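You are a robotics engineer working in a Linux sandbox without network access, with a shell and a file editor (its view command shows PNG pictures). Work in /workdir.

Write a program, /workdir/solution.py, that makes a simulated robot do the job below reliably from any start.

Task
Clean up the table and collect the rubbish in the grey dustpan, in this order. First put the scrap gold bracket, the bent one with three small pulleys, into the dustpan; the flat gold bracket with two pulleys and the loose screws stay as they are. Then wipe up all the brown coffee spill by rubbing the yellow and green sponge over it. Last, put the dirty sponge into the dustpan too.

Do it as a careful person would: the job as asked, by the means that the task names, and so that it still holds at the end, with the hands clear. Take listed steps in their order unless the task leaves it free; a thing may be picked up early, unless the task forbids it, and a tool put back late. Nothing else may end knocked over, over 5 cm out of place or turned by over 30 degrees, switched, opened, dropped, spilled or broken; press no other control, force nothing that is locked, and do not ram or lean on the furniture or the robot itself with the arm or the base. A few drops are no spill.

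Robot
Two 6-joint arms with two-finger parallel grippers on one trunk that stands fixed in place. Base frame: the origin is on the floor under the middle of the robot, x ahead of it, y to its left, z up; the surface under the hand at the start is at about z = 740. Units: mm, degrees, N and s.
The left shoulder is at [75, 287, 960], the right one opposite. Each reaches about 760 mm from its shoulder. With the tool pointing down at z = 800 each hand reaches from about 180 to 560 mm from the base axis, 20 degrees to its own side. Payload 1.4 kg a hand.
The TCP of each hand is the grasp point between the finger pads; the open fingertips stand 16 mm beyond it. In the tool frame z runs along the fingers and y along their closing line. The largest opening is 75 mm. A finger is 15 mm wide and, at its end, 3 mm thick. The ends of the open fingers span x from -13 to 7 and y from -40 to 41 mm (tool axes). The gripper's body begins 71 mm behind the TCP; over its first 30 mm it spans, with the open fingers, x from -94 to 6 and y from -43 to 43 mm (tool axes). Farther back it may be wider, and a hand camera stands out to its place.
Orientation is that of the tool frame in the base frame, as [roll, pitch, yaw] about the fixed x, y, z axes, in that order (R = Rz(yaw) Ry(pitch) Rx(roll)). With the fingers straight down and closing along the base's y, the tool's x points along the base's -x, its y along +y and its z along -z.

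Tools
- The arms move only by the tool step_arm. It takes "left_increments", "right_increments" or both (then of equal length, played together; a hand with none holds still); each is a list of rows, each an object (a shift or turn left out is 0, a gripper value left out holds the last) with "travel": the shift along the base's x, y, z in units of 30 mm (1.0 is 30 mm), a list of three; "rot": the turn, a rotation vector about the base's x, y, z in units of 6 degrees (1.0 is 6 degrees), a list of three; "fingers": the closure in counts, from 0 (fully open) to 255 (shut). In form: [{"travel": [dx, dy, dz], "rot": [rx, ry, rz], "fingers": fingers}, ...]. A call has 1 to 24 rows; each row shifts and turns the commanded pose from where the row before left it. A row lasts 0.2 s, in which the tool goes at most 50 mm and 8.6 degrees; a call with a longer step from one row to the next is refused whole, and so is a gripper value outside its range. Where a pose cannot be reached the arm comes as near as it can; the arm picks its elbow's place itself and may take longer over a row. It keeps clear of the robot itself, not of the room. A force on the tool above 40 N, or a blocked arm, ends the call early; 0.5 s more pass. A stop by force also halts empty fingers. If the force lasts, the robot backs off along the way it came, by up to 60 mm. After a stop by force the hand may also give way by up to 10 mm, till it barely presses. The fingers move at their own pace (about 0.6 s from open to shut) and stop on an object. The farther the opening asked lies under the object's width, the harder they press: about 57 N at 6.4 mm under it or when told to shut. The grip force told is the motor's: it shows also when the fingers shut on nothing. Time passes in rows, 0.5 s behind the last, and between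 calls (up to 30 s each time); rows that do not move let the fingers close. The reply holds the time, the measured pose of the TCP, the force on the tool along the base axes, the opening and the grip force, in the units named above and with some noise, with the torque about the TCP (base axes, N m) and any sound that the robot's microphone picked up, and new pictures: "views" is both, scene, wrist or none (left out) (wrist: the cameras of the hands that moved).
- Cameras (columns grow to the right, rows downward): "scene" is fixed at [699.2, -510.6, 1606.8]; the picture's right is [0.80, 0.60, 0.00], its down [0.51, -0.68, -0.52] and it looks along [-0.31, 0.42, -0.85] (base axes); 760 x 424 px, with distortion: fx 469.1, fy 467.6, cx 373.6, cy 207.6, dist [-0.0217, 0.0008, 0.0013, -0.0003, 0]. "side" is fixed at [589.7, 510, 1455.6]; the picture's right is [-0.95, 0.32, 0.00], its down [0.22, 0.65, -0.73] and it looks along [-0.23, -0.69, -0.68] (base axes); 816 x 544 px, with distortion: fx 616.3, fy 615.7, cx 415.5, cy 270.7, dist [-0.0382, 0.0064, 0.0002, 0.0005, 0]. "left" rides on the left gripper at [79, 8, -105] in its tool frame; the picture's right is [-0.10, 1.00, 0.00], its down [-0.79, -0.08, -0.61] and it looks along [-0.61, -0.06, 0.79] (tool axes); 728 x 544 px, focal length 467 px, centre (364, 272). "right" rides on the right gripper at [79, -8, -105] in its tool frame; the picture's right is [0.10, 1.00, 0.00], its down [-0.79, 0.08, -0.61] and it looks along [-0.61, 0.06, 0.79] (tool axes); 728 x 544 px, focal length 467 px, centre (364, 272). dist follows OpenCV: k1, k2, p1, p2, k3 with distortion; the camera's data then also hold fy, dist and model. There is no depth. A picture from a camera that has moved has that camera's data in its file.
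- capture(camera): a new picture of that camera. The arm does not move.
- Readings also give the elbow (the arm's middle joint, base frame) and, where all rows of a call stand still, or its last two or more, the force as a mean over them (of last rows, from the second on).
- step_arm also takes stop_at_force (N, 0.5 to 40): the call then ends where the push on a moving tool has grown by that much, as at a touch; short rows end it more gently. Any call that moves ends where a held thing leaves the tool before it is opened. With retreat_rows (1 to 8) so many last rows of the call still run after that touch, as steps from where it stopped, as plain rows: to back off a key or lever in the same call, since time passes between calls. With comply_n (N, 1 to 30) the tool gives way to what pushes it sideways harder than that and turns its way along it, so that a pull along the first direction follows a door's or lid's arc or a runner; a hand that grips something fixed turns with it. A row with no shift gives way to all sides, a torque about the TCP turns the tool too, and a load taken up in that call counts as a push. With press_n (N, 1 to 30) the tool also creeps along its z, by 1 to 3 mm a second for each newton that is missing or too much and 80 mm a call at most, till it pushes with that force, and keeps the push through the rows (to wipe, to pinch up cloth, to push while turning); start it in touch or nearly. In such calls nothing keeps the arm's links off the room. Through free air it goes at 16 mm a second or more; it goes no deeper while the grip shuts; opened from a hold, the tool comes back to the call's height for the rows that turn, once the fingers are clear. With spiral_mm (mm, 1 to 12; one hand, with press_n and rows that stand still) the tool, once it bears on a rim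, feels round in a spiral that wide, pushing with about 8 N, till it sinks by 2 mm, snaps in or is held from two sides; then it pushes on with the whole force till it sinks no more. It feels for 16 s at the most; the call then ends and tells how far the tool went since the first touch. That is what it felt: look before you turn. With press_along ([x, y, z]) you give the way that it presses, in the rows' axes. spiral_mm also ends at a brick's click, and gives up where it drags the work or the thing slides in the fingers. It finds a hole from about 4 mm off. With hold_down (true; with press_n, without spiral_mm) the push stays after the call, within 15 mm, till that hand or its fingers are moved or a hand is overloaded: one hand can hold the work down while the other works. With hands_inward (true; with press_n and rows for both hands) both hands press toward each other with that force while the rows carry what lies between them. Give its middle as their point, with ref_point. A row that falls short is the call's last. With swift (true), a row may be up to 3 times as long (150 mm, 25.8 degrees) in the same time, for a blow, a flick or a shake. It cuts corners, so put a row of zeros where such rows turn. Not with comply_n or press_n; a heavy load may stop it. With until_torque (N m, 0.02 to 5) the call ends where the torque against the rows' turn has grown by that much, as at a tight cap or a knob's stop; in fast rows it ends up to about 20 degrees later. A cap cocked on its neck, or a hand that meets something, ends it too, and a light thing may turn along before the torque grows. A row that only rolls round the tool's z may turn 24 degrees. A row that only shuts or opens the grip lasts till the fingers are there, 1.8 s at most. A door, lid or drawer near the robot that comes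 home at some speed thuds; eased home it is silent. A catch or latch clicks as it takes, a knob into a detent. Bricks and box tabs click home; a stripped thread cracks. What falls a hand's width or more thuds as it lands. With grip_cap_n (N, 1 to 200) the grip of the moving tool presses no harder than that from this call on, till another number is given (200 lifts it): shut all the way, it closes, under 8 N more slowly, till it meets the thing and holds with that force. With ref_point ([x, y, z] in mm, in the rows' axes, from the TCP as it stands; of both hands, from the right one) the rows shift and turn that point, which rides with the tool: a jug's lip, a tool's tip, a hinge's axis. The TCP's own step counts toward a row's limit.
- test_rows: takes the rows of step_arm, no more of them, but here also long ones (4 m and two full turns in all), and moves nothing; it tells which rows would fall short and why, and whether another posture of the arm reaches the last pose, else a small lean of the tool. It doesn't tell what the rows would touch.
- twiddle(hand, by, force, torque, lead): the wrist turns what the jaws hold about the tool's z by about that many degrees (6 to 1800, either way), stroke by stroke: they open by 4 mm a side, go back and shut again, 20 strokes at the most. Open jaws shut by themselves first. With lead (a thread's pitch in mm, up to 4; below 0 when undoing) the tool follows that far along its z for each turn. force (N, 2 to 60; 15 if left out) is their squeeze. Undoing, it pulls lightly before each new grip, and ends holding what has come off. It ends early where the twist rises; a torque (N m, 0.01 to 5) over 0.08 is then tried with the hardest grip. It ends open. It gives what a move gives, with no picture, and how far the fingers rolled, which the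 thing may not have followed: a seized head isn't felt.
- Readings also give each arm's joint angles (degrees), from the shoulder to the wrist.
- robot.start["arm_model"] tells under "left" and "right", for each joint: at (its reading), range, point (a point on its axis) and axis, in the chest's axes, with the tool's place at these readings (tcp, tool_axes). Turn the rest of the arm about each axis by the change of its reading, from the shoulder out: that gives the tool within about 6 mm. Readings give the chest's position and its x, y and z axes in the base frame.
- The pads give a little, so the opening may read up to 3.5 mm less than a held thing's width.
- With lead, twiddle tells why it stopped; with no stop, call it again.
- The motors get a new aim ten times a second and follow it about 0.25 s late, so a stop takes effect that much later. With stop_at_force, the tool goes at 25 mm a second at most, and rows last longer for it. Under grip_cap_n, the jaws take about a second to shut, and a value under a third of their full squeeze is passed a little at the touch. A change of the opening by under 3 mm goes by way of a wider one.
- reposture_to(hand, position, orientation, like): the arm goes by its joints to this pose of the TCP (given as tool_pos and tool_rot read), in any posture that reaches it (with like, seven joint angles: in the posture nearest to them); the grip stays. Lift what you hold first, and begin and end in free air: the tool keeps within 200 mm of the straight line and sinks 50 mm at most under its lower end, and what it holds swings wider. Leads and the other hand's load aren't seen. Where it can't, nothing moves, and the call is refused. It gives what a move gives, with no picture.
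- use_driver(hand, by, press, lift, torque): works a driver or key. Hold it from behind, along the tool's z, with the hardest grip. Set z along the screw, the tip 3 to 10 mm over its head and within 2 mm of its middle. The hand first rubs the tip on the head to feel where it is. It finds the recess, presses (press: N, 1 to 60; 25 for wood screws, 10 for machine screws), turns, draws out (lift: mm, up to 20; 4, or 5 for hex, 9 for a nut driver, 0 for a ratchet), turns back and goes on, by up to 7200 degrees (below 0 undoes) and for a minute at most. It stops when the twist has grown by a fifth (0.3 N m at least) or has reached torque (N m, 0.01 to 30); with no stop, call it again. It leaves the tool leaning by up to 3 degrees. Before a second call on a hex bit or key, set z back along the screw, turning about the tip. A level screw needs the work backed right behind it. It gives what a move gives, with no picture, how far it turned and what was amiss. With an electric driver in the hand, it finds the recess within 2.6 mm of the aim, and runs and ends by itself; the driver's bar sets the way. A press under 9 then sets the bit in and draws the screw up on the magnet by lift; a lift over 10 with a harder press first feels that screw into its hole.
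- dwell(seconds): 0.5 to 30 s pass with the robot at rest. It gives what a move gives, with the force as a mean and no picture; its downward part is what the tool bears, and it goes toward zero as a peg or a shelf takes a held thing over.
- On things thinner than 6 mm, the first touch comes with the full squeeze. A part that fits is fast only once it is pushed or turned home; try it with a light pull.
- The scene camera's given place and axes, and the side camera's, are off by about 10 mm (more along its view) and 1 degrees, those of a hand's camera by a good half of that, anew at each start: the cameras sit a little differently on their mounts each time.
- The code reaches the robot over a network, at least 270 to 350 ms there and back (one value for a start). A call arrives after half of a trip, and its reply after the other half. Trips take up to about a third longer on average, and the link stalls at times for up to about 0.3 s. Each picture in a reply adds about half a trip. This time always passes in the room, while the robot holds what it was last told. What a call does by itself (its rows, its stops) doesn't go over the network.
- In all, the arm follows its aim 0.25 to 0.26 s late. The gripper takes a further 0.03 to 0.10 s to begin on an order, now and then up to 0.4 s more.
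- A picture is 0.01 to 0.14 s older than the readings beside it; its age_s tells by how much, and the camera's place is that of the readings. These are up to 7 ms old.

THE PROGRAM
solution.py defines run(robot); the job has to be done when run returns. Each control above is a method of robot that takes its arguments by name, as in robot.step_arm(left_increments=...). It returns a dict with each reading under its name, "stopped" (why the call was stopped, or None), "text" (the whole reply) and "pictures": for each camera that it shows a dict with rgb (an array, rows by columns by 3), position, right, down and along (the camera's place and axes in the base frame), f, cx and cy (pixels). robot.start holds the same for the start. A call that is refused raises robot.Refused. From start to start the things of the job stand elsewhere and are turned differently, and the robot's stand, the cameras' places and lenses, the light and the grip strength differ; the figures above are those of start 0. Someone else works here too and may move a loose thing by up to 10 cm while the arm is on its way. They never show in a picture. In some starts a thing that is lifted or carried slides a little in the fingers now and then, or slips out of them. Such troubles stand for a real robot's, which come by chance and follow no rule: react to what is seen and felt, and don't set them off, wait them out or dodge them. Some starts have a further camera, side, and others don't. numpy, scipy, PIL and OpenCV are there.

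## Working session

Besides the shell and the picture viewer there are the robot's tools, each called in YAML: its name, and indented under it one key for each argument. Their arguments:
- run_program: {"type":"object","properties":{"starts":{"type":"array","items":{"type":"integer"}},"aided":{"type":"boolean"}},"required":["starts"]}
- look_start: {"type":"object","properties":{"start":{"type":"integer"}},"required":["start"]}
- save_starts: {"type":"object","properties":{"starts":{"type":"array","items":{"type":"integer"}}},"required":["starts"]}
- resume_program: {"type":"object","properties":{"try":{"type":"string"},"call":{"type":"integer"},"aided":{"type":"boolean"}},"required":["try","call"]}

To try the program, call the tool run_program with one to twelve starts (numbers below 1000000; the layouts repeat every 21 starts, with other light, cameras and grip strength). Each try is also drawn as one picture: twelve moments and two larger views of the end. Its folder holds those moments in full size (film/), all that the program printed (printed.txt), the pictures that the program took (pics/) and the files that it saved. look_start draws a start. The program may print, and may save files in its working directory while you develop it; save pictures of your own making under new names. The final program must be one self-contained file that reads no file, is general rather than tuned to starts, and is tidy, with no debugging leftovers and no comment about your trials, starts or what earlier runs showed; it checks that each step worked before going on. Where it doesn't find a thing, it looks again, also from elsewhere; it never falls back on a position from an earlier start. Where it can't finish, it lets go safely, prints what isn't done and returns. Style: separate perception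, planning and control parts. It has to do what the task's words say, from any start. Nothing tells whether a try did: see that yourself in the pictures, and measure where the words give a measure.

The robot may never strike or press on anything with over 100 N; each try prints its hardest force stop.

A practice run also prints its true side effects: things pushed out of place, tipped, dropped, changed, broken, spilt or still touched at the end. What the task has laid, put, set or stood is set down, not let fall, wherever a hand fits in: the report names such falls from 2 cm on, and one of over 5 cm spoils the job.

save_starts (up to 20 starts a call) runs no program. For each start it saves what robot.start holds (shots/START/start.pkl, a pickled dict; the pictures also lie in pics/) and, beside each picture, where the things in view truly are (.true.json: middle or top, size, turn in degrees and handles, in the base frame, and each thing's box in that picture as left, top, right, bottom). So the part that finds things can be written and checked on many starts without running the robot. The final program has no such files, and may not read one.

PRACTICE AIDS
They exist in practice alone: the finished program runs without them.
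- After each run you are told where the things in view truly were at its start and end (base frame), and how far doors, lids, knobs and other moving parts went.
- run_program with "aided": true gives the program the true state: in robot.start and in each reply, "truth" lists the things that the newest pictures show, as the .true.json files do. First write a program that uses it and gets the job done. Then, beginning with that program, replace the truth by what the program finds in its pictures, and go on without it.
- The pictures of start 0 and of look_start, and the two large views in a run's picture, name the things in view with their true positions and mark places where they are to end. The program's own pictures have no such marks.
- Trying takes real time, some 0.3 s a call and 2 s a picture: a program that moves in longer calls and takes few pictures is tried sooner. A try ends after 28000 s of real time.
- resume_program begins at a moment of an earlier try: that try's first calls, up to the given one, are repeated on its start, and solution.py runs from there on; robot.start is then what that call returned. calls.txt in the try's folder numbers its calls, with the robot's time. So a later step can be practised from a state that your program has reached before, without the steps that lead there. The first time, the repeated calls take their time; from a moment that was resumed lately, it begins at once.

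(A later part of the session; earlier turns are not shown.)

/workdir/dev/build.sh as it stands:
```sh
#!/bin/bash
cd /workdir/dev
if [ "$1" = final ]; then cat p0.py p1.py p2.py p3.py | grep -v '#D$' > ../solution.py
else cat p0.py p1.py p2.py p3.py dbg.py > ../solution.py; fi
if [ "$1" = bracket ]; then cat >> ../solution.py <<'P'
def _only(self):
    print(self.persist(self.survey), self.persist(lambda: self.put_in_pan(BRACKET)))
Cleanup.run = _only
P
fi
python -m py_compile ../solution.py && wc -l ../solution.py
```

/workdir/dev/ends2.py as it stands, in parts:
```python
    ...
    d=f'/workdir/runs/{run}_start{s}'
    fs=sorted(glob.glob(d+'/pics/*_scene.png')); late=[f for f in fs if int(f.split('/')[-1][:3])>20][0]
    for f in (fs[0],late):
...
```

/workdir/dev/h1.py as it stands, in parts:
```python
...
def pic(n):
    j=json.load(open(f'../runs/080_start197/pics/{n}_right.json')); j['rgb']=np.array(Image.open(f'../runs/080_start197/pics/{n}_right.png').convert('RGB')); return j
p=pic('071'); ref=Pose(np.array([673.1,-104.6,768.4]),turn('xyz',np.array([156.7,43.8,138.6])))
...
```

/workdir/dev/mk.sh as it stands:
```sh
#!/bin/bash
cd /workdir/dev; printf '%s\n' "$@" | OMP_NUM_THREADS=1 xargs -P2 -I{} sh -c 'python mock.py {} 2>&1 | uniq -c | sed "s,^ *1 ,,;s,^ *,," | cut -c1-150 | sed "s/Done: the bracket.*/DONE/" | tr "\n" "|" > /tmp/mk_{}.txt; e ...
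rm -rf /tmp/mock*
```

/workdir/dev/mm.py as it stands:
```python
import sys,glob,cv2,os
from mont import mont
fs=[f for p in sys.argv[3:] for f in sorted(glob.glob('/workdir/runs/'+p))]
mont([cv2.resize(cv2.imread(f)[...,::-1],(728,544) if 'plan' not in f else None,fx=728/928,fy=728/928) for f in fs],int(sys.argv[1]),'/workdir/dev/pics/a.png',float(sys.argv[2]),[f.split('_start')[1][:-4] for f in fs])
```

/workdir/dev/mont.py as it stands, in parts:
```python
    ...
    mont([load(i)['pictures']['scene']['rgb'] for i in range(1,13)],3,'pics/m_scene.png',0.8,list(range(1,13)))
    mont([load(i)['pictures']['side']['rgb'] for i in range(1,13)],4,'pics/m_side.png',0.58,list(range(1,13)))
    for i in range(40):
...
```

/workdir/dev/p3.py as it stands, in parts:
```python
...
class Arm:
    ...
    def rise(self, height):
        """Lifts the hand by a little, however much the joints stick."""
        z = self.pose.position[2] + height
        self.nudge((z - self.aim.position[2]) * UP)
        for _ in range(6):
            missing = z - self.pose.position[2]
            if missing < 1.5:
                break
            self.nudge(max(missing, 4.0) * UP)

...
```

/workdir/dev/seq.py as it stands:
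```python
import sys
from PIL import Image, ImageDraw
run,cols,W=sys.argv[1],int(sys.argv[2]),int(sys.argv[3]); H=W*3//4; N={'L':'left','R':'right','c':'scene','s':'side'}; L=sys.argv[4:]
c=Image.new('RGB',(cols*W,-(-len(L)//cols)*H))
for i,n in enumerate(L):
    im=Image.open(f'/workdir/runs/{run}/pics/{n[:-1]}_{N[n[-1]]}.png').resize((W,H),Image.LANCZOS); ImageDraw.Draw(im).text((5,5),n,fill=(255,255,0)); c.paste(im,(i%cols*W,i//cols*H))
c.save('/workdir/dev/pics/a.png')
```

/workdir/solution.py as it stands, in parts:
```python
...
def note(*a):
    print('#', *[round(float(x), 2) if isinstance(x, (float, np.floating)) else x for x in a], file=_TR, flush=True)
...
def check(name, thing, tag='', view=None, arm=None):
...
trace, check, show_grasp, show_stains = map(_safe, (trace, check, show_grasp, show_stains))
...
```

resume_program:
  try: "090_start202"
  call: 184
  aided: true

```text
start 202: the program ran to its end; ended at 779 s after 200 calls; force stops 0; side effects: dust sponge on the floor; picture: runs/097_start202/film.png
truly, at the start (base frame, mm): three pulley bracket middle [604.0, -140.0, 753.0], turned 94.0 degrees; dustpan middle [445.0, -232.0, 772.0], turned -90.0 degrees; sponge middle [428.0, 301.0, 756.0]; dial cord pulley middle [603.0, -146.0, 747.0], turned to -0.0 degrees (shut 0.0, open 360.0); dial cord pulley middle [604.0, -162.0, 744.0], turned to 0.0 degrees (shut 0.0, open 360.0); dial cord pulley middle [613.0, -142.0, 756.0], turned to -0.0 degrees (shut 0.0, open 360.0)
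truly, at the end (base frame, mm): three pulley bracket middle [505.0, -186.0, 756.0], turned 88.0 degrees; dustpan middle [437.0, -156.0, 772.0], turned -85.0 degrees; dial cord pulley middle [496.0, -207.0, 751.0], turned to -0.9 degrees (shut 0.0, open 360.0); dial cord pulley middle [512.0, -189.0, 751.0], turned to -900.0 degrees (shut 0.0, open 360.0); cross screwdriver middle [605.0, 360.0, 755.0], turned -82.0 degrees; parts scale tare button middle [414.0, 645.0, 759.0], slid to -0.0 (shut 0.0, open 2.0); sorting tray middle [628.0, -335.0, 750.0], turned -90.0 degrees
truly, parts that move: dial cord pulley turns from 0 (shut) to 360 (open) degrees: -0 at the start, -0 to -0 on the way, -0 at the end; dial cord pulley turns from 0 (shut) to 360 (open) degrees: 0 at the start, 0 to 0 on the way, 0 at the end; dial cord pulley turns from 0 (shut) to 360 (open) degrees: -0 at the start, -0 to -0 on the way, -0 at the end; dial cord pulley turns from 0 (shut) to 360 (open) degrees: -0 at the start, -0 to -0 on the way, -0 at the end; dial cord pulley turns from 0 (shut) to 360 (open) degrees: -0 at the start, -0 to -0 on the way, -0 at the end; dial cord pulley turns from 0 (shut) to 360 (open) degrees: -0.9 at the start, -0.9 to -0.9 on the way, -0.9 at the end; dial cord pulley turns from 0 (shut) to 360 (open) degrees: -900 at the start, -900 to -900 on the way, -900 at the end; parts scale tare button slides from 0 (shut) to 2 (open) mm: -0 at the start, -0 to -0 on the way, -0 at the end
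TROUBLE the sponge was not found
TROUBLE the sponge was not found
TROUBLE the sponge was not found
TROUBLE the sponge was not found
TROUBLE the sponge was not found
TROUBLE the sponge was not found
TROUBLE the sponge was not found
TROUBLE the sponge was not found
the sponge was not found
```

```bash
cd /workdir/dev; head -8 ../runs/097_start202/trace.txt | cut -c1-130; ls ../runs/097_start202/pics | grep png | head -8 | tr '\n' ' '; L=$(ls ../runs/097_start202/pics | grep png | head -6 | sed 's/_left.png/L/;s/_right.png/R/;s/_side.png/s/;s/_scene.png/c/'); python seq.py 097_start202 3 440 $L; sed -n 198,215p ../runs/090_start202/calls.txt | tr '\n' ';'
```

```text
2 r t 314.2 n 24 p [ 308.7 -281.4  990.3] e [ 2.2  3.  -1. ] [-0.7  0.6  1. ] f [3.  1.5 2.2] w 74.5 0.0 sl 29  
3 r t 316.1 n 5 p [ 292.8 -326.9  978.6] e [ 2.4  1.6 -1.3] [-0.1  0.6  0.9] f [2.2 0.3 1.8] w 74.5 0.2 sl 34  
# pan [ 413.2 -146.8  740. ] 278.48 1197 0.78 1.15
# pan [ 420.3 -150.   740. ] 275.19 8774 0.84 1.45
# pan [ 420.3 -150.   740. ] 275.19 1294 0.48 0.74
# pan [ 420.3 -150.   740. ] 275.19 8774 0.84 1.45
10 r t 326.1 n 24 p [ 367.6 -120.3 1014.3] e [ 0.2  2.  -3.5] [ 0.2  0.2 -0.4] f [-5.5 -7.4 -5.4] w 74.5 0.0 sl 17  
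11 r t 327.9 n 5 p [ 384.9  -77.9 1023.7] e [ 0.6 -0.3 -2.4] [ 0.   0.  -0.4] f [-5.6 -6.9 -4.9] w 74.5 0.0 sl 17  
221_right.png 222_side.png 223_scene.png 224_left.png 225_right.png 228_side.png 229_scene.png 230_side.png 198 345.4 s capture;199 346.0 s capture;200 354.6 s step_arm;201 355.6 s step_arm;202 359.8 s step_arm;203 360.8 s step_arm;204 369.2 s step_arm;205 370.6 s step_arm;206 371.6 s step_arm;207 373.1 s step_arm;208 374.5 s step_arm;209 375.7 s step_arm;210 376.9 s step_arm;211 378.2 s step_arm;212 379.4 s step_arm;213 380.6 s step_arm;214 381.6 s step_arm;215 382.6 s step_arm;
```

View /workdir/dev/pics/a.png

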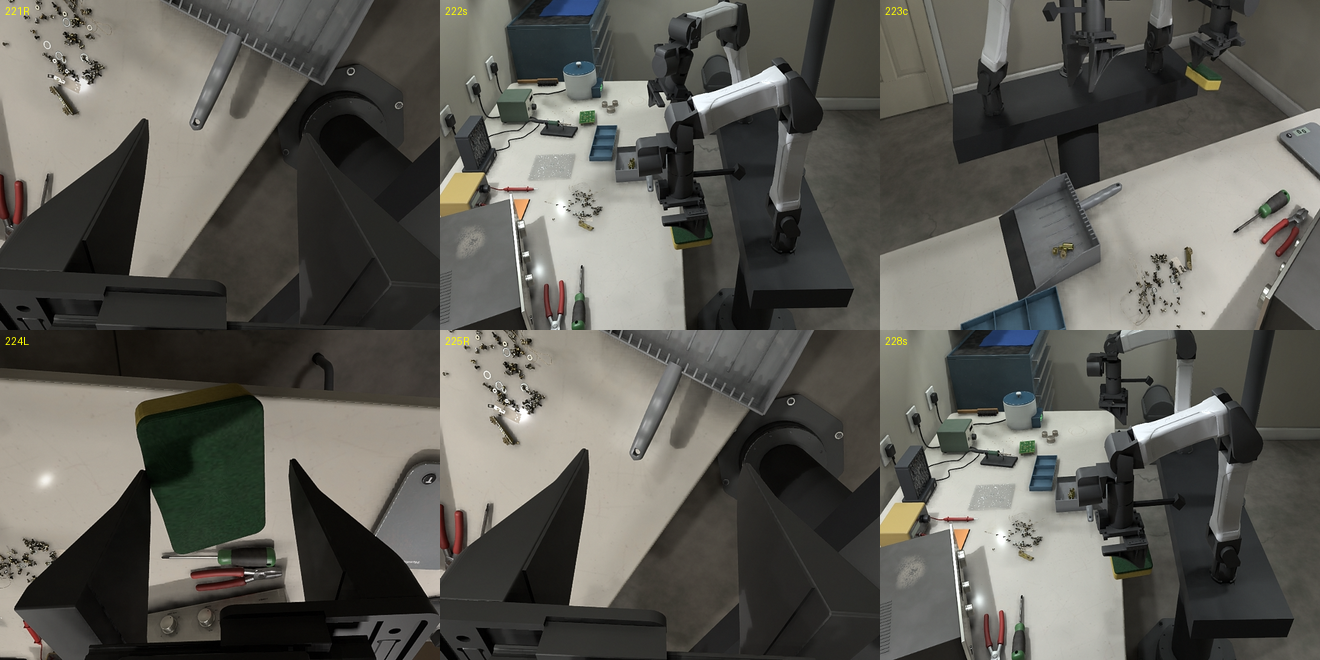

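resume_program:
  try: "090_start202"
  call: 203
  aided: true

```text
start 202: the program ran to its end; ended at 460 s after 62 calls; force stops 0; side effects: none; picture: runs/098_start202/film.png
truly, at the start (base frame, mm): three pulley bracket middle [604.0, -140.0, 753.0], turned 94.0 degrees; dustpan middle [445.0, -232.0, 772.0], turned -90.0 degrees; sponge middle [428.0, 301.0, 756.0]; dial cord pulley middle [603.0, -146.0, 747.0], turned to -0.0 degrees (shut 0.0, open 360.0); dial cord pulley middle [604.0, -162.0, 744.0], turned to 0.0 degrees (shut 0.0, open 360.0); dial cord pulley middle [613.0, -142.0, 756.0], turned to -0.0 degrees (shut 0.0, open 360.0)
truly, at the end (base frame, mm): three pulley bracket middle [505.0, -186.0, 756.0], turned 88.0 degrees; dustpan middle [437.0, -156.0, 772.0], turned -85.0 degrees; sponge middle [413.0, -193.0, 776.0]; dial cord pulley middle [496.0, -207.0, 751.0], turned to -1.1 degrees (shut 0.0, open 360.0); dial cord pulley middle [512.0, -189.0, 751.0], turned to -899.9 degrees (shut 0.0, open 360.0); cross screwdriver middle [605.0, 360.0, 755.0], turned -82.0 degrees; parts scale tare button middle [414.0, 645.0, 759.0], slid to -0.0 (shut 0.0, open 2.0); sorting tray middle [628.0, -335.0, 750.0], turned -90.0 degrees
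truly, parts that move: dial cord pulley turns from 0 (shut) to 360 (open) degrees: -0 at the start, -0 to -0 on the way, -0 at the end; dial cord pulley turns from 0 (shut) to 360 (open) degrees: 0 at the start, 0 to 0 on the way, 0 at the end; dial cord pulley turns from 0 (shut) to 360 (open) degrees: -0 at the start, -0 to -0 on the way, -0 at the end; dial cord pulley turns from 0 (shut) to 360 (open) degrees: -900 at the start, -900 to -899.9 on the way, -899.9 at the end; dial cord pulley turns from 0 (shut) to 360 (open) degrees: -0.9 at the start, -1.1 to -0.9 on the way, -1.1 at the end; parts scale tare button slides from 0 (shut) to 2 (open) mm: -0 at the start, -0 to -0 on the way, -0 at the end; dial cord pulley turns from 0 (shut) to 360 (open) degrees: -0.9 at the start, -0.9 to -0 on the way, -0 at the end; dial cord pulley turns from 0 (shut) to 360 (open) degrees: -0 at the start, -0 to -0 on the way, -0 at the end
None
```

```bash
cd /workdir/dev; grep "^#" ../runs/098_start202/trace.txt | grep -v "# pan" | cut -c1-200; python mm.py 4 0.45 '098_start202/d*sponge*'
```

```text
# check sponge rough (array([494.7, 167.1, 772. ]), 52, array([94., 32., 64.]), True) err [-21.3   8.1   0. ] yaw -1
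# check sponge examine (array([495.9, 171.3, 772. ]), 52, array([94., 32., 64.]), True) err [-20.1  12.3   0. ] yaw -1
# plan left sponge open 75.0 cost 72.56 at [494.6 165.4 767.1] posture [-24.1  11.6  28.1  74.4] zxy [ 52.1  -4.  -30. ] thing yaw 52.11 slack 93.45
# check sponge servo (array([494. , 168.8, 772. ]), 54, array([94., 32., 64.]), True) err [-22.    9.8   0. ] yaw 1
# offset [-1.9 -2.5  0. ] 1.73
# touch 1.15 0.0
# check sponge servo (array([494. , 168.8, 772. ]), 54, array([94., 32., 64.]), True) err [-22.    9.8   0. ] yaw 1
# offset [0. 0. 0.] 0.0
# miss [1.  0.4 0. ]
# shove [ 0.4 -0.3  0. ] [0. 0. 0.] 0.0 True
# check sponge held 1.00 w 20.2 None in hand [-14.3 -21.7   5.2] thought [-8.   0.   2.6]
# plan left sponge open 75.0 cost 74.0 at [ 377.9 -176.1  770.3] posture [-57.   28.9   6.5  17.6] zxy [-38.5  -3.  -29.4] thing yaw -36.16 slack 11.46
# check sponge held 1.00 w 20.2 None in hand [-31.2   8.3  20.3] thought [-8.   0.   2.6]
# set down 8.32
# dangles 15.04 21437 0.68
# check sponge examine (array([ 385. , -190.2,  772. ]), -41, array([94., 32., 64.]), True) err [-28.    2.8  -4. ] yaw 0
```

View /workdir/dev/pics/a.png

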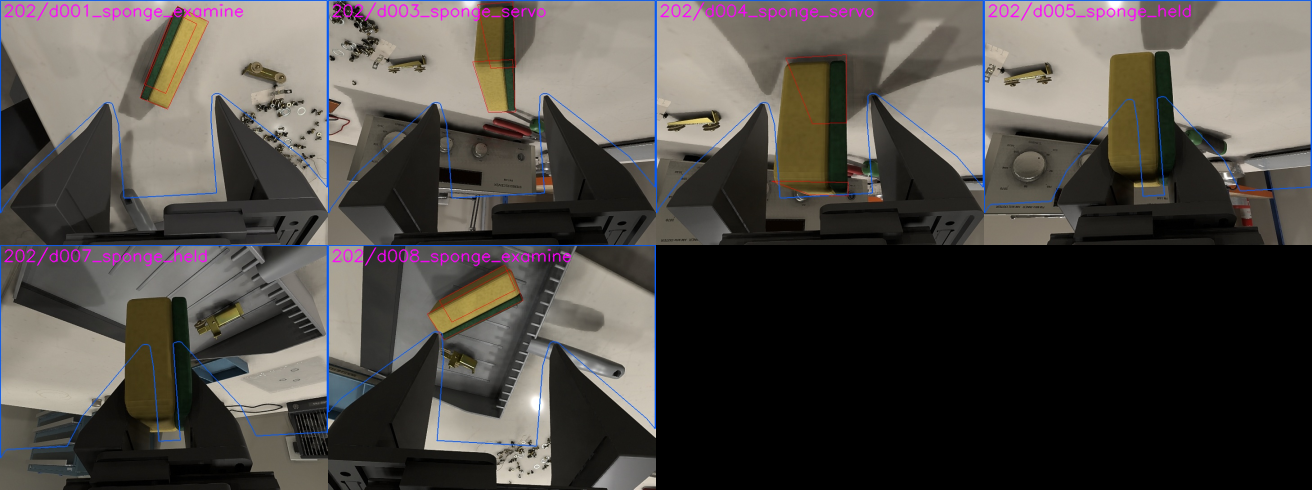

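```bash
cd /workdir/dev; sed -i '/release = self.aim/{n;s/range(6)/range(ATTEMPTS)/}' p3.py; grep -n -A14 "def leave" p3.py; ./build.sh final; awk 'length>100' ../solution.py | wc -l; timeout 500 ./mk.sh 0 13; mkdir -p bak/v099; cp p?.py bak/v099/; ./build.sh final; cp ../solution.py bak/v099/final.py; grep -c "#D\|note(\|check(" ../solution.py
```

```text
209:    def leave(self):
210-        """Takes the open hand away; whatever comes along is brought back and shaken off."""
211-        release = self.aim
212-        for _ in range(ATTEMPTS):
213-            self.withdraw()
214-            before = self.look()
215-            gap = self.pose.to_base(combinations([-15, 15], [-38, 38], [0, 25]))
216-            self.follow([self.reach.drawn_in(self.aim.shifted(20 * UP))], stride=8.0)
217-            if not dangles(before, self.look(), gap):
218-                return
219-            print("DANGLES")  #D
220-            self.follow([release], stride=8.0)
221-            self.shake()
222-        self.withdraw()
223-
1841 ../solution.py
0
== 0|DONE|calls 221 dirt 0 {'B': ([49., 53.]), 'S': ([ 46., -40.])} fall {'B': 5, 'S': 5} panhits 0 swing 0 unused set() 22s|
== 13|DONE|calls 232 dirt 0 {'B': ([43., 68.]), 'S': ([ 46., -20.])} fall {'B': 5, 'S': 5} panhits 0 swing 0 unused set() 20s|
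1841 ../solution.py
0
```

run_program:
  starts: [177,178,179,180,181,182,183,184,185,186]

```text
start 177: the program ran to its end; ended at 343 s after 213 calls; force stops 0; side effects: none; picture: runs/099_start177/film.png
truly, at the start (base frame, mm): three pulley bracket middle [590.0, -138.0, 753.0], turned -112.0 degrees; dustpan middle [434.0, -361.0, 772.0], turned 89.0 degrees; sponge middle [504.0, 225.0, 756.0]; dial cord pulley middle [583.0, -132.0, 756.0], turned to -0.0 degrees (shut 0.0, open 360.0); dial cord pulley middle [600.0, -119.0, 744.0], turned to 0.0 degrees (shut 0.0, open 360.0); dial cord pulley middle [620.0, 72.0, 749.0], turned to -0.0 degrees (shut 0.0, open 360.0); snapped dial cord middle [647.0, -96.0, 751.0]; two pulley bracket middle [630.0, 60.0, 746.0], turned -90.0 degrees
truly, at the end (base frame, mm): three pulley bracket middle [379.0, -310.0, 757.0], turned -166.0 degrees; dustpan middle [443.0, -361.0, 772.0], turned 88.0 degrees; sponge middle [480.0, -310.0, 760.0]; dial cord pulley middle [380.0, -301.0, 760.0], turned to 33.0 degrees (shut 0.0, open 360.0); dial cord pulley middle [385.0, -310.0, 751.0], turned to 0.4 degrees (shut 0.0, open 360.0); dial cord pulley middle [401.0, -306.0, 748.0], turned to 0.1 degrees (shut 0.0, open 360.0); parts scale tare button middle [414.0, 595.0, 759.0], slid to -0.0 (shut 0.0, open 2.0); cross screwdriver middle [605.0, 310.0, 755.0], turned -82.0 degrees; sorting tray middle [628.0, -385.0, 750.0], turned -90.0 degrees; parts scale middle [500.0, 650.0, 749.0], turned -90.0 degrees
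truly, parts that move: dial cord pulley turns from 0 (shut) to 360 (open) degrees: -0 at the start, -0 to -0 on the way, -0 at the end; dial cord pulley turns from 0 (shut) to 360 (open) degrees: 0 at the start, 0 to 0 on the way, 0 at the end; dial cord pulley turns from 0 (shut) to 360 (open) degrees: -0 at the start, -0 to -0 on the way, -0 at the end; dial cord pulley turns from 0 (shut) to 360 (open) degrees: -0 at the start, -0 to -0 on the way, -0 at the end; dial cord pulley turns from 0 (shut) to 360 (open) degrees: -0 at the start, -0 to -0 on the way, -0 at the end; parts scale tare button slides from 0 (shut) to 2 (open) mm: -0 at the start, -0 to -0 on the way, -0 at the end; dial cord pulley turns from 0 (shut) to 360 (open) degrees: -0 at the start, -0 to -0 on the way, -0 at the end; dial cord pulley turns from 0 (shut) to 360 (open) degrees: 17.2 at the start, 17.2 to 17.2 on the way, 17.2 at the end
Done: the bracket and the sponge lie in the dustpan and the coffee is wiped up.

start 178: the program ran to its end; ended at 355 s after 218 calls; force stops 0; side effects: none; picture: runs/099_start178/film.png
truly, at the start (base frame, mm): three pulley bracket middle [643.0, -216.0, 753.0], turned 153.0 degrees; dustpan middle [426.0, -273.0, 772.0], turned 91.0 degrees; sponge middle [466.0, 157.0, 756.0]; dial cord pulley middle [649.0, -210.0, 756.0], turned to -0.0 degrees (shut 0.0, open 360.0); dial cord pulley middle [662.0, -227.0, 744.0], turned to 0.0 degrees (shut 0.0, open 360.0); snapped dial cord middle [647.0, -96.0, 751.0]; sorting tray middle [628.0, -385.0, 750.0], turned -90.0 degrees; 13 mm flat washer middle [623.0, -21.0, 740.0], turned -39.0 degrees; dial cord spring middle [664.0, -77.0, 742.0], turned -19.0 degrees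; 12.8 mm crowned washer middle [664.0, -54.0, 740.0], turned -56.0 degrees
truly, at the end (base frame, mm): three pulley bracket middle [476.0, -231.0, 757.0], turned 95.0 degrees; dustpan middle [426.0, -273.0, 772.0], turned 91.0 degrees; sponge middle [383.0, -229.0, 760.0]; dial cord pulley middle [476.0, -253.0, 748.0], turned to -0.8 degrees (shut 0.0, open 360.0); dial cord pulley middle [485.0, -234.0, 760.0], turned to 34.3 degrees (shut 0.0, open 360.0); cross screwdriver middle [605.0, 310.0, 755.0], turned -82.0 degrees; sorting tray middle [628.0, -385.0, 750.0], turned -90.0 degrees
truly, parts that move: dial cord pulley turns from 0 (shut) to 360 (open) degrees: -0 at the start, -0 to -0 on the way, -0 at the end; dial cord pulley turns from 0 (shut) to 360 (open) degrees: 0 at the start, 0 to 0 on the way, 0 at the end; dial cord pulley turns from 0 (shut) to 360 (open) degrees: -0 at the start, -0 to 34.3 on the way, 34.3 at the end; dial cord pulley turns from 0 (shut) to 360 (open) degrees: -0 at the start, -0 to -0 on the way, -0 at the end; dial cord pulley turns from 0 (shut) to 360 (open) degrees: -0 at the start, -0 to -0 on the way, -0 at the end; dial cord pulley turns from 0 (shut) to 360 (open) degrees: -0 at the start, -0 to -0 on the way, -0 at the end; parts scale tare button slides from 0 (shut) to 2 (open) mm: -0 at the start, -0 to -0 on the way, -0 at the end; dial cord pulley turns from 0 (shut) to 360 (open) degrees: 33.7 at the start, 33.7 to 33.7 on the way, 33.7 at the end
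Done: the bracket and the sponge lie in the dustpan and the coffee is wiped up.

start 179: the program ran to its end; ended at 345 s after 211 calls; force stops 0; side effects: none; picture: runs/099_start179/film.png
truly, at the start (base frame, mm): three pulley bracket middle [538.0, -91.0, 753.0], turned -156.0 degrees; dustpan middle [373.0, -377.0, 772.0], turned 83.0 degrees; sponge middle [406.0, 307.0, 756.0]; dial cord pulley middle [537.0, -82.0, 756.0], turned to -0.0 degrees (shut 0.0, open 360.0); dial cord pulley middle [544.0, -90.0, 747.0], turned to -0.0 degrees (shut 0.0, open 360.0); dial cord pulley middle [558.0, -84.0, 744.0], turned to 0.0 degrees (shut 0.0, open 360.0); snapped dial cord middle [597.0, -46.0, 751.0]; 12.2 mm crowned washer middle [557.0, 52.0, 743.0], turned -19.0 degrees; dial cord pulley middle [570.0, 122.0, 749.0], turned to -0.0 degrees (shut 0.0, open 360.0); 13 mm flat washer middle [573.0, 29.0, 740.0], turned -39.0 degrees; two pulley bracket middle [580.0, 110.0, 746.0], turned -90.0 degrees; dial cord spring middle [614.0, -27.0, 742.0], turned -19.0 degrees; dial pointer carriage middle [588.0, 79.0, 747.0], turned -86.0 degrees; dial cord pulley middle [600.0, 101.0, 749.0], turned to -0.0 degrees (shut 0.0, open 360.0); 12.8 mm crowned washer middle [614.0, -4.0, 740.0], turned -56.0 degrees; sorting tray middle [578.0, -335.0, 750.0], turned -90.0 degrees
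truly, at the end (base frame, mm): three pulley bracket middle [329.0, -331.0, 757.0], turned -124.0 degrees; dustpan middle [373.0, -377.0, 772.0], turned 83.0 degrees; sponge middle [426.0, -345.0, 760.0]; dial cord pulley middle [324.0, -325.0, 760.0], turned to 48.0 degrees (shut 0.0, open 360.0); dial cord pulley middle [333.0, -328.0, 751.0], turned to -0.1 degrees (shut 0.0, open 360.0); dial cord pulley middle [342.0, -315.0, 748.0], turned to 0.1 degrees (shut 0.0, open 360.0); cross screwdriver middle [555.0, 360.0, 755.0], turned -82.0 degrees; sorting tray middle [578.0, -335.0, 750.0], turned -90.0 degrees; dial cord pulley middle [570.0, 122.0, 749.0], turned to -0.0 degrees (shut 0.0, open 360.0); two pulley bracket middle [580.0, 110.0, 746.0], turned -90.0 degrees; 5 mm pan head screw middle [554.0, 59.0, 742.0], turned -162.0 degrees; 7 mm pan head screw middle [549.0, 53.0, 742.0], turned 179.0 degrees; dial cord pulley middle [600.0, 101.0, 749.0], turned to -0.0 degrees (shut 0.0, open 360.0); 8 mm pan head screw middle [556.0, 53.0, 746.0], turned 52.0 degrees
truly, parts that move: dial cord pulley turns from 0 (shut) to 360 (open) degrees: -0 at the start, -0 to -0 on the way, -0 at the end; dial cord pulley turns from 0 (shut) to 360 (open) degrees: -0 at the start, -0 to -0 on the way, -0 at the end; dial cord pulley turns from 0 (shut) to 360 (open) degrees: 0 at the start, 0 to 0 on the way, 0 at the end; dial cord pulley turns from 0 (shut) to 360 (open) degrees: -0 at the start, -0 to -0 on the way, -0 at the end; dial cord pulley turns from 0 (shut) to 360 (open) degrees: -0 at the start, -0 to -0 on the way, -0 at the end; dial cord pulley turns from 0 (shut) to 360 (open) degrees: -0 at the start, -0 to -0 on the way, -0 at the end; receiver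 band knob turns from 0 (shut) to 120 (open) degrees: 0 at the start, 0 to 0 on the way, 0 at the end; dial cord pulley turns from 0 (shut) to 360 (open) degrees: 52.8 at the start, 50.1 to 52.8 on the way, 50.1 at the end
Done: the bracket and the sponge lie in the dustpan and the coffee is wiped up.

start 180: the program ran to its end; ended at 368 s after 224 calls; force stops 0; side effects: none; picture: runs/099_start180/film.png
truly, at the start (base frame, mm): three pulley bracket middle [613.0, -81.0, 753.0], turned -81.0 degrees; dustpan middle [409.0, -422.0, 772.0], turned 89.0 degrees; sponge middle [468.0, 269.0, 756.0]; dial cord pulley middle [604.0, -79.0, 756.0], turned to -0.0 degrees (shut 0.0, open 360.0); dial cord pulley middle [613.0, -75.0, 747.0], turned to -0.0 degrees (shut 0.0, open 360.0); dial cord pulley middle [611.0, -60.0, 744.0], turned to 0.0 degrees (shut 0.0, open 360.0); sorting tray middle [628.0, -285.0, 750.0], turned -90.0 degrees; snapped dial cord middle [647.0, 4.0, 751.0]; 13 mm flat washer middle [623.0, 79.0, 740.0], turned -39.0 degrees; dial cord pulley middle [620.0, 172.0, 749.0], turned to -0.0 degrees (shut 0.0, open 360.0)
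truly, at the end (base frame, mm): three pulley bracket middle [356.0, -379.0, 757.0], turned 125.0 degrees; dustpan middle [409.0, -422.0, 772.0], turned 89.0 degrees; sponge middle [447.0, -377.0, 760.0]; dial cord pulley middle [364.0, -377.0, 760.0], turned to 90.1 degrees (shut 0.0, open 360.0); dial cord pulley middle [358.0, -385.0, 751.0], turned to 0.2 degrees (shut 0.0, open 360.0); dial cord pulley middle [367.0, -398.0, 748.0], turned to -1.9 degrees (shut 0.0, open 360.0); cross screwdriver middle [605.0, 410.0, 755.0], turned -82.0 degrees; sorting tray middle [628.0, -285.0, 750.0], turned -90.0 degrees; dial cord pulley middle [620.0, 172.0, 749.0], turned to -0.0 degrees (shut 0.0, open 360.0); two pulley bracket middle [630.0, 160.0, 746.0], turned -90.0 degrees
truly, parts that move: dial cord pulley turns from 0 (shut) to 360 (open) degrees: -0 at the start, -0 to -0 on the way, -0 at the end; dial cord pulley turns from 0 (shut) to 360 (open) degrees: -0 at the start, -0 to -0 on the way, -0 at the end; dial cord pulley turns from 0 (shut) to 360 (open) degrees: 0 at the start, 0 to 0 on the way, 0 at the end; dial cord pulley turns from 0 (shut) to 360 (open) degrees: -0 at the start, -0 to -0 on the way, -0 at the end; dial cord pulley turns from 0 (shut) to 360 (open) degrees: -0 at the start, -0 to -0 on the way, -0 at the end; dial cord pulley turns from 0 (shut) to 360 (open) degrees: -0 at the start, -0 to -0 on the way, -0 at the end; dial cord pulley turns from 0 (shut) to 360 (open) degrees: 54.4 at the start, 54.4 to 54.4 on the way, 54.4 at the end; dial cord pulley turns from 0 (shut) to 360 (open) degrees: 0.3 at the start, 0.3 to 0.3 on the way, 0.3 at the end
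Done: the bracket and the sponge lie in the dustpan and the coffee is wiped up.

start 181: the program ran to its end; ended at 336 s after 208 calls; force stops 0; side effects: none; picture: runs/099_start181/film.png
truly, at the start (base frame, mm): three pulley bracket middle [604.0, -140.0, 753.0], turned 94.0 degrees; dustpan middle [445.0, -232.0, 772.0], turned -90.0 degrees; sponge middle [428.0, 301.0, 756.0]; dial cord pulley middle [603.0, -146.0, 747.0], turned to -0.0 degrees (shut 0.0, open 360.0); dial cord pulley middle [613.0, -143.0, 756.0], turned to -0.0 degrees (shut 0.0, open 360.0); dial cord pulley middle [604.0, -162.0, 744.0], turned to 0.0 degrees (shut 0.0, open 360.0); dial cord pulley middle [620.0, 122.0, 749.0], turned to -0.0 degrees (shut 0.0, open 360.0); snapped dial cord middle [647.0, -46.0, 751.0]; two pulley bracket middle [630.0, 110.0, 746.0], turned -90.0 degrees; 13 mm flat washer middle [623.0, 29.0, 740.0], turned -39.0 degrees
truly, at the end (base frame, mm): three pulley bracket middle [513.0, -265.0, 757.0], turned 120.0 degrees; dustpan middle [445.0, -232.0, 772.0], turned -90.0 degrees; sponge middle [415.0, -270.0, 760.0]; dial cord pulley middle [521.0, -264.0, 760.0], turned to -1.0 degrees (shut 0.0, open 360.0); dial cord pulley middle [514.0, -271.0, 751.0], turned to 0.2 degrees (shut 0.0, open 360.0); dial cord pulley middle [522.0, -285.0, 748.0], turned to 1.0 degrees (shut 0.0, open 360.0); cross screwdriver middle [605.0, 360.0, 755.0], turned -82.0 degrees; parts scale tare button middle [414.0, 645.0, 759.0], slid to -0.0 (shut 0.0, open 2.0); sorting tray middle [628.0, -335.0, 750.0], turned -90.0 degrees
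truly, parts that move: dial cord pulley turns from 0 (shut) to 360 (open) degrees: -0 at the start, -0 to -0 on the way, -0 at the end; dial cord pulley turns from 0 (shut) to 360 (open) degrees: -0 at the start, -0 to -0 on the way, -0 at the end; dial cord pulley turns from 0 (shut) to 360 (open) degrees: 0 at the start, 0 to 0 on the way, 0 at the end; dial cord pulley turns from 0 (shut) to 360 (open) degrees: -0 at the start, -0 to -0 on the way, -0 at the end; dial cord pulley turns from 0 (shut) to 360 (open) degrees: -0 at the start, -0 to -0 on the way, -0 at the end; dial cord pulley turns from 0 (shut) to 360 (open) degrees: -0 at the start, -0 to -0 on the way, -0 at the end; parts scale tare button slides from 0 (shut) to 2 (open) mm: -0 at the start, -0 to -0 on the way, -0 at the end; dial cord pulley turns from 0 (shut) to 360 (open) degrees: -0.9 at the start, -0.9 to -0.9 on the way, -0.9 at the end
Done: the bracket and the sponge lie in the dustpan and the coffee is wiped up.

start 182: the program ran to its end; ended at 351 s after 214 calls; force stops 0; side effects: none; picture: runs/099_start182/film.png
truly, at the start (base frame, mm): three pulley bracket middle [614.0, -187.0, 753.0], turned -80.0 degrees; dustpan middle [445.0, -282.0, 772.0], turned -90.0 degrees; sponge middle [467.0, 212.0, 756.0]; dial cord pulley middle [605.0, -186.0, 756.0], turned to -0.0 degrees (shut 0.0, open 360.0); dial cord pulley middle [612.0, -166.0, 744.0], turned to 0.0 degrees (shut 0.0, open 360.0); dial cord pulley middle [620.0, 72.0, 749.0], turned to -0.0 degrees (shut 0.0, open 360.0); two pulley bracket middle [630.0, 60.0, 746.0], turned -90.0 degrees; snapped dial cord middle [647.0, -96.0, 751.0]; dial pointer carriage middle [638.0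, 29.0, 747.0], turned -86.0 degrees
truly, at the end (base frame, mm): three pulley bracket middle [503.0, -313.0, 757.0], turned -95.0 degrees; dustpan middle [442.0, -281.0, 772.0], turned -90.0 degrees; sponge middle [408.0, -320.0, 760.0]; dial cord pulley middle [495.0, -310.0, 760.0], turned to 53.6 degrees (shut 0.0, open 360.0); dial cord pulley middle [506.0, -292.0, 748.0], turned to -2.0 degrees (shut 0.0, open 360.0); parts scale tare button middle [414.0, 595.0, 759.0], slid to -0.0 (shut 0.0, open 2.0); cross screwdriver middle [605.0, 310.0, 755.0], turned -82.0 degrees; sorting tray middle [628.0, -385.0, 750.0], turned -90.0 degrees; parts scale middle [500.0, 650.0, 749.0], turned -90.0 degrees
truly, parts that move: dial cord pulley turns from 0 (shut) to 360 (open) degrees: -0 at the start, -0 to -0 on the way, -0 at the end; dial cord pulley turns from 0 (shut) to 360 (open) degrees: 0 at the start, 0 to 0 on the way, 0 at the end; dial cord pulley turns from 0 (shut) to 360 (open) degrees: -0 at the start, -0 to -0 on the way, -0 at the end; dial cord pulley turns from 0 (shut) to 360 (open) degrees: -0 at the start, -0 to -0 on the way, -0 at the end; dial cord pulley turns from 0 (shut) to 360 (open) degrees: -0 at the start, -0 to 53.6 on the way, 53.6 at the end; parts scale tare button slides from 0 (shut) to 2 (open) mm: -0 at the start, -0 to -0 on the way, -0 at the end; dial cord pulley turns from 0 (shut) to 360 (open) degrees: -0 at the start, -0 to -0 on the way, -0 at the end; dial cord pulley turns from 0 (shut) to 360 (open) degrees: 63 at the start, 63 to 63 on the way, 63 at the end
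Done: the bracket and the sponge lie in the dustpan and the coffee is wiped up.

start 183: the program ran to its end; ended at 364 s after 212 calls; force stops 0; side effects: none; picture: runs/099_start183/film.png
truly, at the start (base frame, mm): three pulley bracket middle [568.0, -143.0, 753.0], turned -123.0 degrees; dustpan middle [373.0, -339.0, 772.0], turned 98.0 degrees; sponge middle [480.0, 141.0, 756.0]; 8 mm pan head screw middle [556.0, 53.0, 746.0], turned 52.0 degrees; dial cord pulley middle [570.0, 122.0, 749.0], turned to -0.0 degrees (shut 0.0, open 360.0); 13 mm flat washer middle [573.0, 29.0, 740.0], turned -39.0 degrees; two pulley bracket middle [580.0, 110.0, 746.0], turned -90.0 degrees; dial pointer carriage middle [588.0, 79.0, 747.0], turned -86.0 degrees; dial cord pulley middle [600.0, 101.0, 749.0], turned to -0.0 degrees (shut 0.0, open 360.0); snapped dial cord middle [597.0, -46.0, 751.0]; dial cord pulley middle [563.0, -136.0, 756.0], turned to -0.0 degrees (shut 0.0, open 360.0); 12.8 mm crowned washer middle [611.0, 48.0, 740.0], turned -73.0 degrees; 12.8 mm crowned washer middle [614.0, -4.0, 740.0], turned -56.0 degrees; dial cord spring middle [614.0, -27.0, 742.0], turned -19.0 degrees; dial cord pulley middle [572.0, -139.0, 747.0], turned to -0.0 degrees (shut 0.0, open 360.0); dial cord pulley middle [581.0, -126.0, 744.0], turned to 0.0 degrees (shut 0.0, open 360.0)
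truly, at the end (base frame, mm): three pulley bracket middle [417.0, -287.0, 757.0], turned -170.0 degrees; dustpan middle [373.0, -339.0, 772.0], turned 98.0 degrees; sponge middle [340.0, -297.0, 760.0]; dial cord pulley middle [418.0, -279.0, 760.0], turned to -0.7 degrees (shut 0.0, open 360.0); dial cord pulley middle [423.0, -288.0, 751.0], turned to 0.1 degrees (shut 0.0, open 360.0); dial cord pulley middle [438.0, -285.0, 748.0], turned to 0.0 degrees (shut 0.0, open 360.0); cross screwdriver middle [555.0, 360.0, 755.0], turned -82.0 degrees; sorting tray middle [578.0, -335.0, 750.0], turned -90.0 degrees; parts scale tare button middle [364.0, 645.0, 759.0], slid to -0.0 (shut 0.0, open 2.0); pliers middle [622.0, 403.0, 748.0], turned 105.0 degrees; dial cord pulley middle [570.0, 122.0, 749.0], turned to -0.0 degrees (shut 0.0, open 360.0); receiver power button middle [652.0, 455.0, 790.0], slid to -0.0 (shut 0.0, open 2.0); two pulley bracket middle [580.0, 110.0, 746.0], turned -90.0 degrees; receiver band knob middle [688.0, 346.0, 790.0], turned to 0.0 degrees (shut 0.0, open 120.0); 5 mm pan head screw middle [554.0, 59.0, 742.0], turned -162.0 degrees; 7 mm pan head screw middle [549.0, 53.0, 742.0], turned 179.0 degrees
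truly, parts that move: dial cord pulley turns from 0 (shut) to 360 (open) degrees: -0 at the start, -0 to -0 on the way, -0 at the end; dial cord pulley turns from 0 (shut) to 360 (open) degrees: -0 at the start, -0 to -0 on the way, -0 at the end; dial cord pulley turns from 0 (shut) to 360 (open) degrees: -0 at the start, -0 to -0 on the way, -0 at the end; dial cord pulley turns from 0 (shut) to 360 (open) degrees: -0 at the start, -0 to -0 on the way, -0 at the end; dial cord pulley turns from 0 (shut) to 360 (open) degrees: 0 at the start, 0 to 0 on the way, 0 at the end; dial cord pulley turns from 0 (shut) to 360 (open) degrees: -0 at the start, -0 to -0 on the way, -0 at the end; parts scale tare button slides from 0 (shut) to 2 (open) mm: -0 at the start, -0 to -0 on the way, -0 at the end; receiver power button slides from 0 (shut) to 2 (open) mm: -0 at the start, -0 to -0 on the way, -0 at the end
Done: the bracket and the sponge lie in the dustpan and the coffee is wiped up.

start 184: the program ran to its end; ended at 349 s after 216 calls; force stops 0; side effects: none; picture: runs/099_start184/film.png
truly, at the start (base frame, mm): three pulley bracket middle [615.0, -150.0, 753.0], turned 36.0 degrees; dustpan middle [445.0, -232.0, 772.0], turned -90.0 degrees; sponge middle [450.0, 152.0, 756.0]; dial cord pulley middle [620.0, 122.0, 749.0], turned to -0.0 degrees (shut 0.0, open 360.0); two pulley bracket middle [630.0, 110.0, 746.0], turned -90.0 degrees
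truly, at the end (base frame, mm): three pulley bracket middle [494.0, -271.0, 757.0], turned 67.0 degrees; dustpan middle [445.0, -232.0, 772.0], turned -90.0 degrees; sponge middle [406.0, -265.0, 760.0]; dial cord pulley middle [484.0, -290.0, 748.0], turned to -0.1 degrees (shut 0.0, open 360.0); dial cord pulley middle [501.0, -276.0, 760.0], turned to 51.2 degrees (shut 0.0, open 360.0); cross screwdriver middle [605.0, 360.0, 755.0], turned -82.0 degrees; parts scale tare button middle [414.0, 645.0, 759.0], slid to -0.0 (shut 0.0, open 2.0); sorting tray middle [628.0, -335.0, 750.0], turned -90.0 degrees
truly, parts that move: dial cord pulley turns from 0 (shut) to 360 (open) degrees: -0 at the start, -0 to -0 on the way, -0 at the end; dial cord pulley turns from 0 (shut) to 360 (open) degrees: 0 at the start, 0 to 0 on the way, 0 at the end; dial cord pulley turns from 0 (shut) to 360 (open) degrees: -0 at the start, -0 to -0 on the way, -0 at the end; dial cord pulley turns from 0 (shut) to 360 (open) degrees: -0 at the start, -0 to -0 on the way, -0 at the end; dial cord pulley turns from 0 (shut) to 360 (open) degrees: -0 at the start, -0 to -0 on the way, -0 at the end; parts scale tare button slides from 0 (shut) to 2 (open) mm: -0 at the start, -0 to -0 on the way, -0 at the end; dial cord pulley turns from 0 (shut) to 360 (open) degrees: -0 at the start, -0 to -0 on the way, -0 at the end; dial cord pulley turns from 0 (shut) to 360 (open) degrees: 48.2 at the start, 48.2 to 50.3 on the way, 50.3 at the end
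Done: the bracket and the sponge lie in the dustpan and the coffee is wiped up.

start 185: the program ran to its end; ended at 359 s after 211 calls; force stops 0; side effects: none; picture: runs/099_start185/film.png
truly, at the start (base frame, mm): three pulley bracket middle [621.0, -182.0, 753.0], turned 11.0 degrees; dustpan middle [445.0, -232.0, 772.0], turned -90.0 degrees; sponge middle [380.0, 150.0, 756.0]; 7 mm pan head screw middle [592.0, 27.0, 742.0], turned -39.0 degrees; 5 mm pan head screw middle [592.0, 39.0, 742.0], turned 93.0 degrees; 7 mm pan head screw middle [598.0, 28.0, 742.0], turned -36.0 degrees; 5 mm pan head screw middle [599.0, 40.0, 742.0], turned 68.0 degrees; 8 mm pan head screw middle [606.0, 53.0, 746.0], turned 52.0 degrees; dial cord pulley middle [599.0, -185.0, 744.0], turned to 0.0 degrees (shut 0.0, open 360.0); 5 mm pan head screw middle [603.0, 31.0, 742.0], turned 174.0 degrees; 7 mm pan head screw middle [604.0, 36.0, 742.0], turned 114.0 degrees; 12.2 mm crowned washer middle [607.0, 52.0, 743.0], turned -19.0 degrees; 6 mm pan head screw middle [612.0, 29.0, 742.0], turned -112.0 degrees; dial cord pulley middle [620.0, -191.0, 756.0], turned to -0.0 degrees (shut 0.0, open 360.0); 5 mm pan head screw middle [613.0, 55.0, 742.0], turned 162.0 degrees; 5 mm pan head screw middle [614.0, 49.0, 742.0], turned 130.0 degrees
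truly, at the end (base frame, mm): three pulley bracket middle [503.0, -260.0, 757.0], turned 83.0 degrees; dustpan middle [445.0, -232.0, 772.0], turned -90.0 degrees; sponge middle [413.0, -262.0, 760.0]; dial cord pulley middle [498.0, -281.0, 748.0], turned to -0.9 degrees (shut 0.0, open 360.0); dial cord pulley middle [510.0, -264.0, 760.0], turned to 78.5 degrees (shut 0.0, open 360.0); cross screwdriver middle [605.0, 360.0, 755.0], turned -82.0 degrees; sorting tray middle [628.0, -335.0, 750.0], turned -90.0 degrees; dial cord pulley middle [620.0, 122.0, 749.0], turned to -0.0 degrees (shut 0.0, open 360.0)
truly, parts that move: dial cord pulley turns from 0 (shut) to 360 (open) degrees: 0 at the start, 0 to 0 on the way, 0 at the end; dial cord pulley turns from 0 (shut) to 360 (open) degrees: -0 at the start, -0 to -0 on the way, -0 at the end; dial cord pulley turns from 0 (shut) to 360 (open) degrees: -0 at the start, -0 to -0 on the way, -0 at the end; dial cord pulley turns from 0 (shut) to 360 (open) degrees: -0 at the start, -0 to -0 on the way, -0 at the end; dial cord pulley turns from 0 (shut) to 360 (open) degrees: -0 at the start, -0 to -0 on the way, -0 at the end; dial cord pulley turns from 0 (shut) to 360 (open) degrees: 12.9 at the start, 12.9 to 12.9 on the way, 12.9 at the end; dial cord pulley turns from 0 (shut) to 360 (open) degrees: -0 at the start, -0 to -0 on the way, -0 at the end; dial cord pulley turns from 0 (shut) to 360 (open) degrees: -0.1 at the start, -0.1 to -0.1 on the way, -0.1 at the end
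Done: the bracket and the sponge lie in the dustpan and the coffee is wiped up.

start 186: the program ran to its end; ended at 343 s after 209 calls; force stops 0; side effects: none; picture: runs/099_start186/film.png
truly, at the start (base frame, mm): three pulley bracket middle [693.0, -156.0, 753.0], turned -35.0 degrees; dustpan middle [445.0, -232.0, 772.0], turned -90.0 degrees; sponge middle [374.0, 170.0, 756.0]; sorting tray middle [628.0, -335.0, 750.0], turned -90.0 degrees; dial cord pulley middle [686.0, -161.0, 756.0], turned to -0.0 degrees (shut 0.0, open 360.0); 8 mm pan head screw middle [606.0, 53.0, 746.0], turned 52.0 degrees; dial cord pulley middle [676.0, -142.0, 744.0], turned to 0.0 degrees (shut 0.0, open 360.0); 12.2 mm crowned washer middle [607.0, 52.0, 743.0], turned -19.0 degrees; snapped dial cord middle [647.0, -46.0, 751.0]; dial cord pulley middle [689.0, -152.0, 747.0], turned to -0.0 degrees (shut 0.0, open 360.0); split washer middle [629.0, -16.0, 740.0], turned -28.0 degrees; dial cord pulley middle [620.0, 122.0, 749.0], turned to -0.0 degrees (shut 0.0, open 360.0)
truly, at the end (base frame, mm): three pulley bracket middle [396.0, -263.0, 757.0], turned 12.0 degrees; dustpan middle [450.0, -232.0, 772.0], turned -90.0 degrees; sponge middle [489.0, -272.0, 760.0]; dial cord pulley middle [395.0, -271.0, 760.0], turned to 7.7 degrees (shut 0.0, open 360.0); dial cord pulley middle [375.0, -265.0, 748.0], turned to 0.0 degrees (shut 0.0, open 360.0); dial cord pulley middle [390.0, -263.0, 751.0], turned to 0.3 degrees (shut 0.0, open 360.0); cross screwdriver middle [605.0, 360.0, 755.0], turned -82.0 degrees; sorting tray middle [628.0, -335.0, 750.0], turned -90.0 degrees; dial cord pulley middle [620.0, 122.0, 749.0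], turned to -0.0 degrees (shut 0.0, open 360.0)
truly, parts that move: dial cord pulley turns from 0 (shut) to 360 (open) degrees: -0 at the start, -0 to -0 on the way, -0 at the end; dial cord pulley turns from 0 (shut) to 360 (open) degrees: 0 at the start, 0 to 0 on the way, 0 at the end; dial cord pulley turns from 0 (shut) to 360 (open) degrees: -0 at the start, -0 to -0 on the way, -0 at the end; dial cord pulley turns from 0 (shut) to 360 (open) degrees: -0 at the start, -0 to -0 on the way, -0 at the end; dial cord pulley turns from 0 (shut) to 360 (open) degrees: -0 at the start, -0 to 7.7 on the way, 7.7 at the end; dial cord pulley turns from 0 (shut) to 360 (open) degrees: -0 at the start, -0 to -0 on the way, -0 at the end; dial cord pulley turns from 0 (shut) to 360 (open) degrees: -0.1 at the start, -0.3 to -0.1 on the way, -0.3 at the end; dial cord pulley turns from 0 (shut) to 360 (open) degrees: -0 at the start, -0 to -0 on the way, -0 at the end
Done: the bracket and the sponge lie in the dustpan and the coffee is wiped up.
```

```bash
cd /workdir; cat dev/ends2.py; python dev/ends2.py 099; python -c "
from PIL import Image; print(Image.open('/workdir/dev/pics/a.png').size)"
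```

```text
import sys,glob,cv2,numpy as np
run=sys.argv[1]; T=[]
for d in sorted(glob.glob(f'/workdir/runs/{run}_start*')):
    b=cv2.resize(cv2.imread(sorted(glob.glob(d+'/film/*.png'))[-1])[20:380],(480,270)); cv2.putText(b,d.split('_start')[1]+' end',(4,18),0,0.6,(0,255,255),2); T.append(b)
for s in sys.argv[2:]:
    d=f'/workdir/runs/{run}_start{s}'
    fs=sorted(glob.glob(d+'/pics/*_scene.png')); late=[f for f in fs if int(f.split('/')[-1][:3])>20][0]
    for f in (fs[0],late):
        b=cv2.resize(cv2.imread(f),(480,270)); cv2.putText(b,s+' '+f.split('/')[-1],(4,18),0,0.6,(0,255,255),2); T.append(b)
while len(T)%4: T.append(T[0]*0)
cv2.imwrite('/workdir/dev/pics/a.png',np.vstack([np.hstack(T[i:i+4]) for i in range(0,len(T),4)]))
(1920, 810)
```

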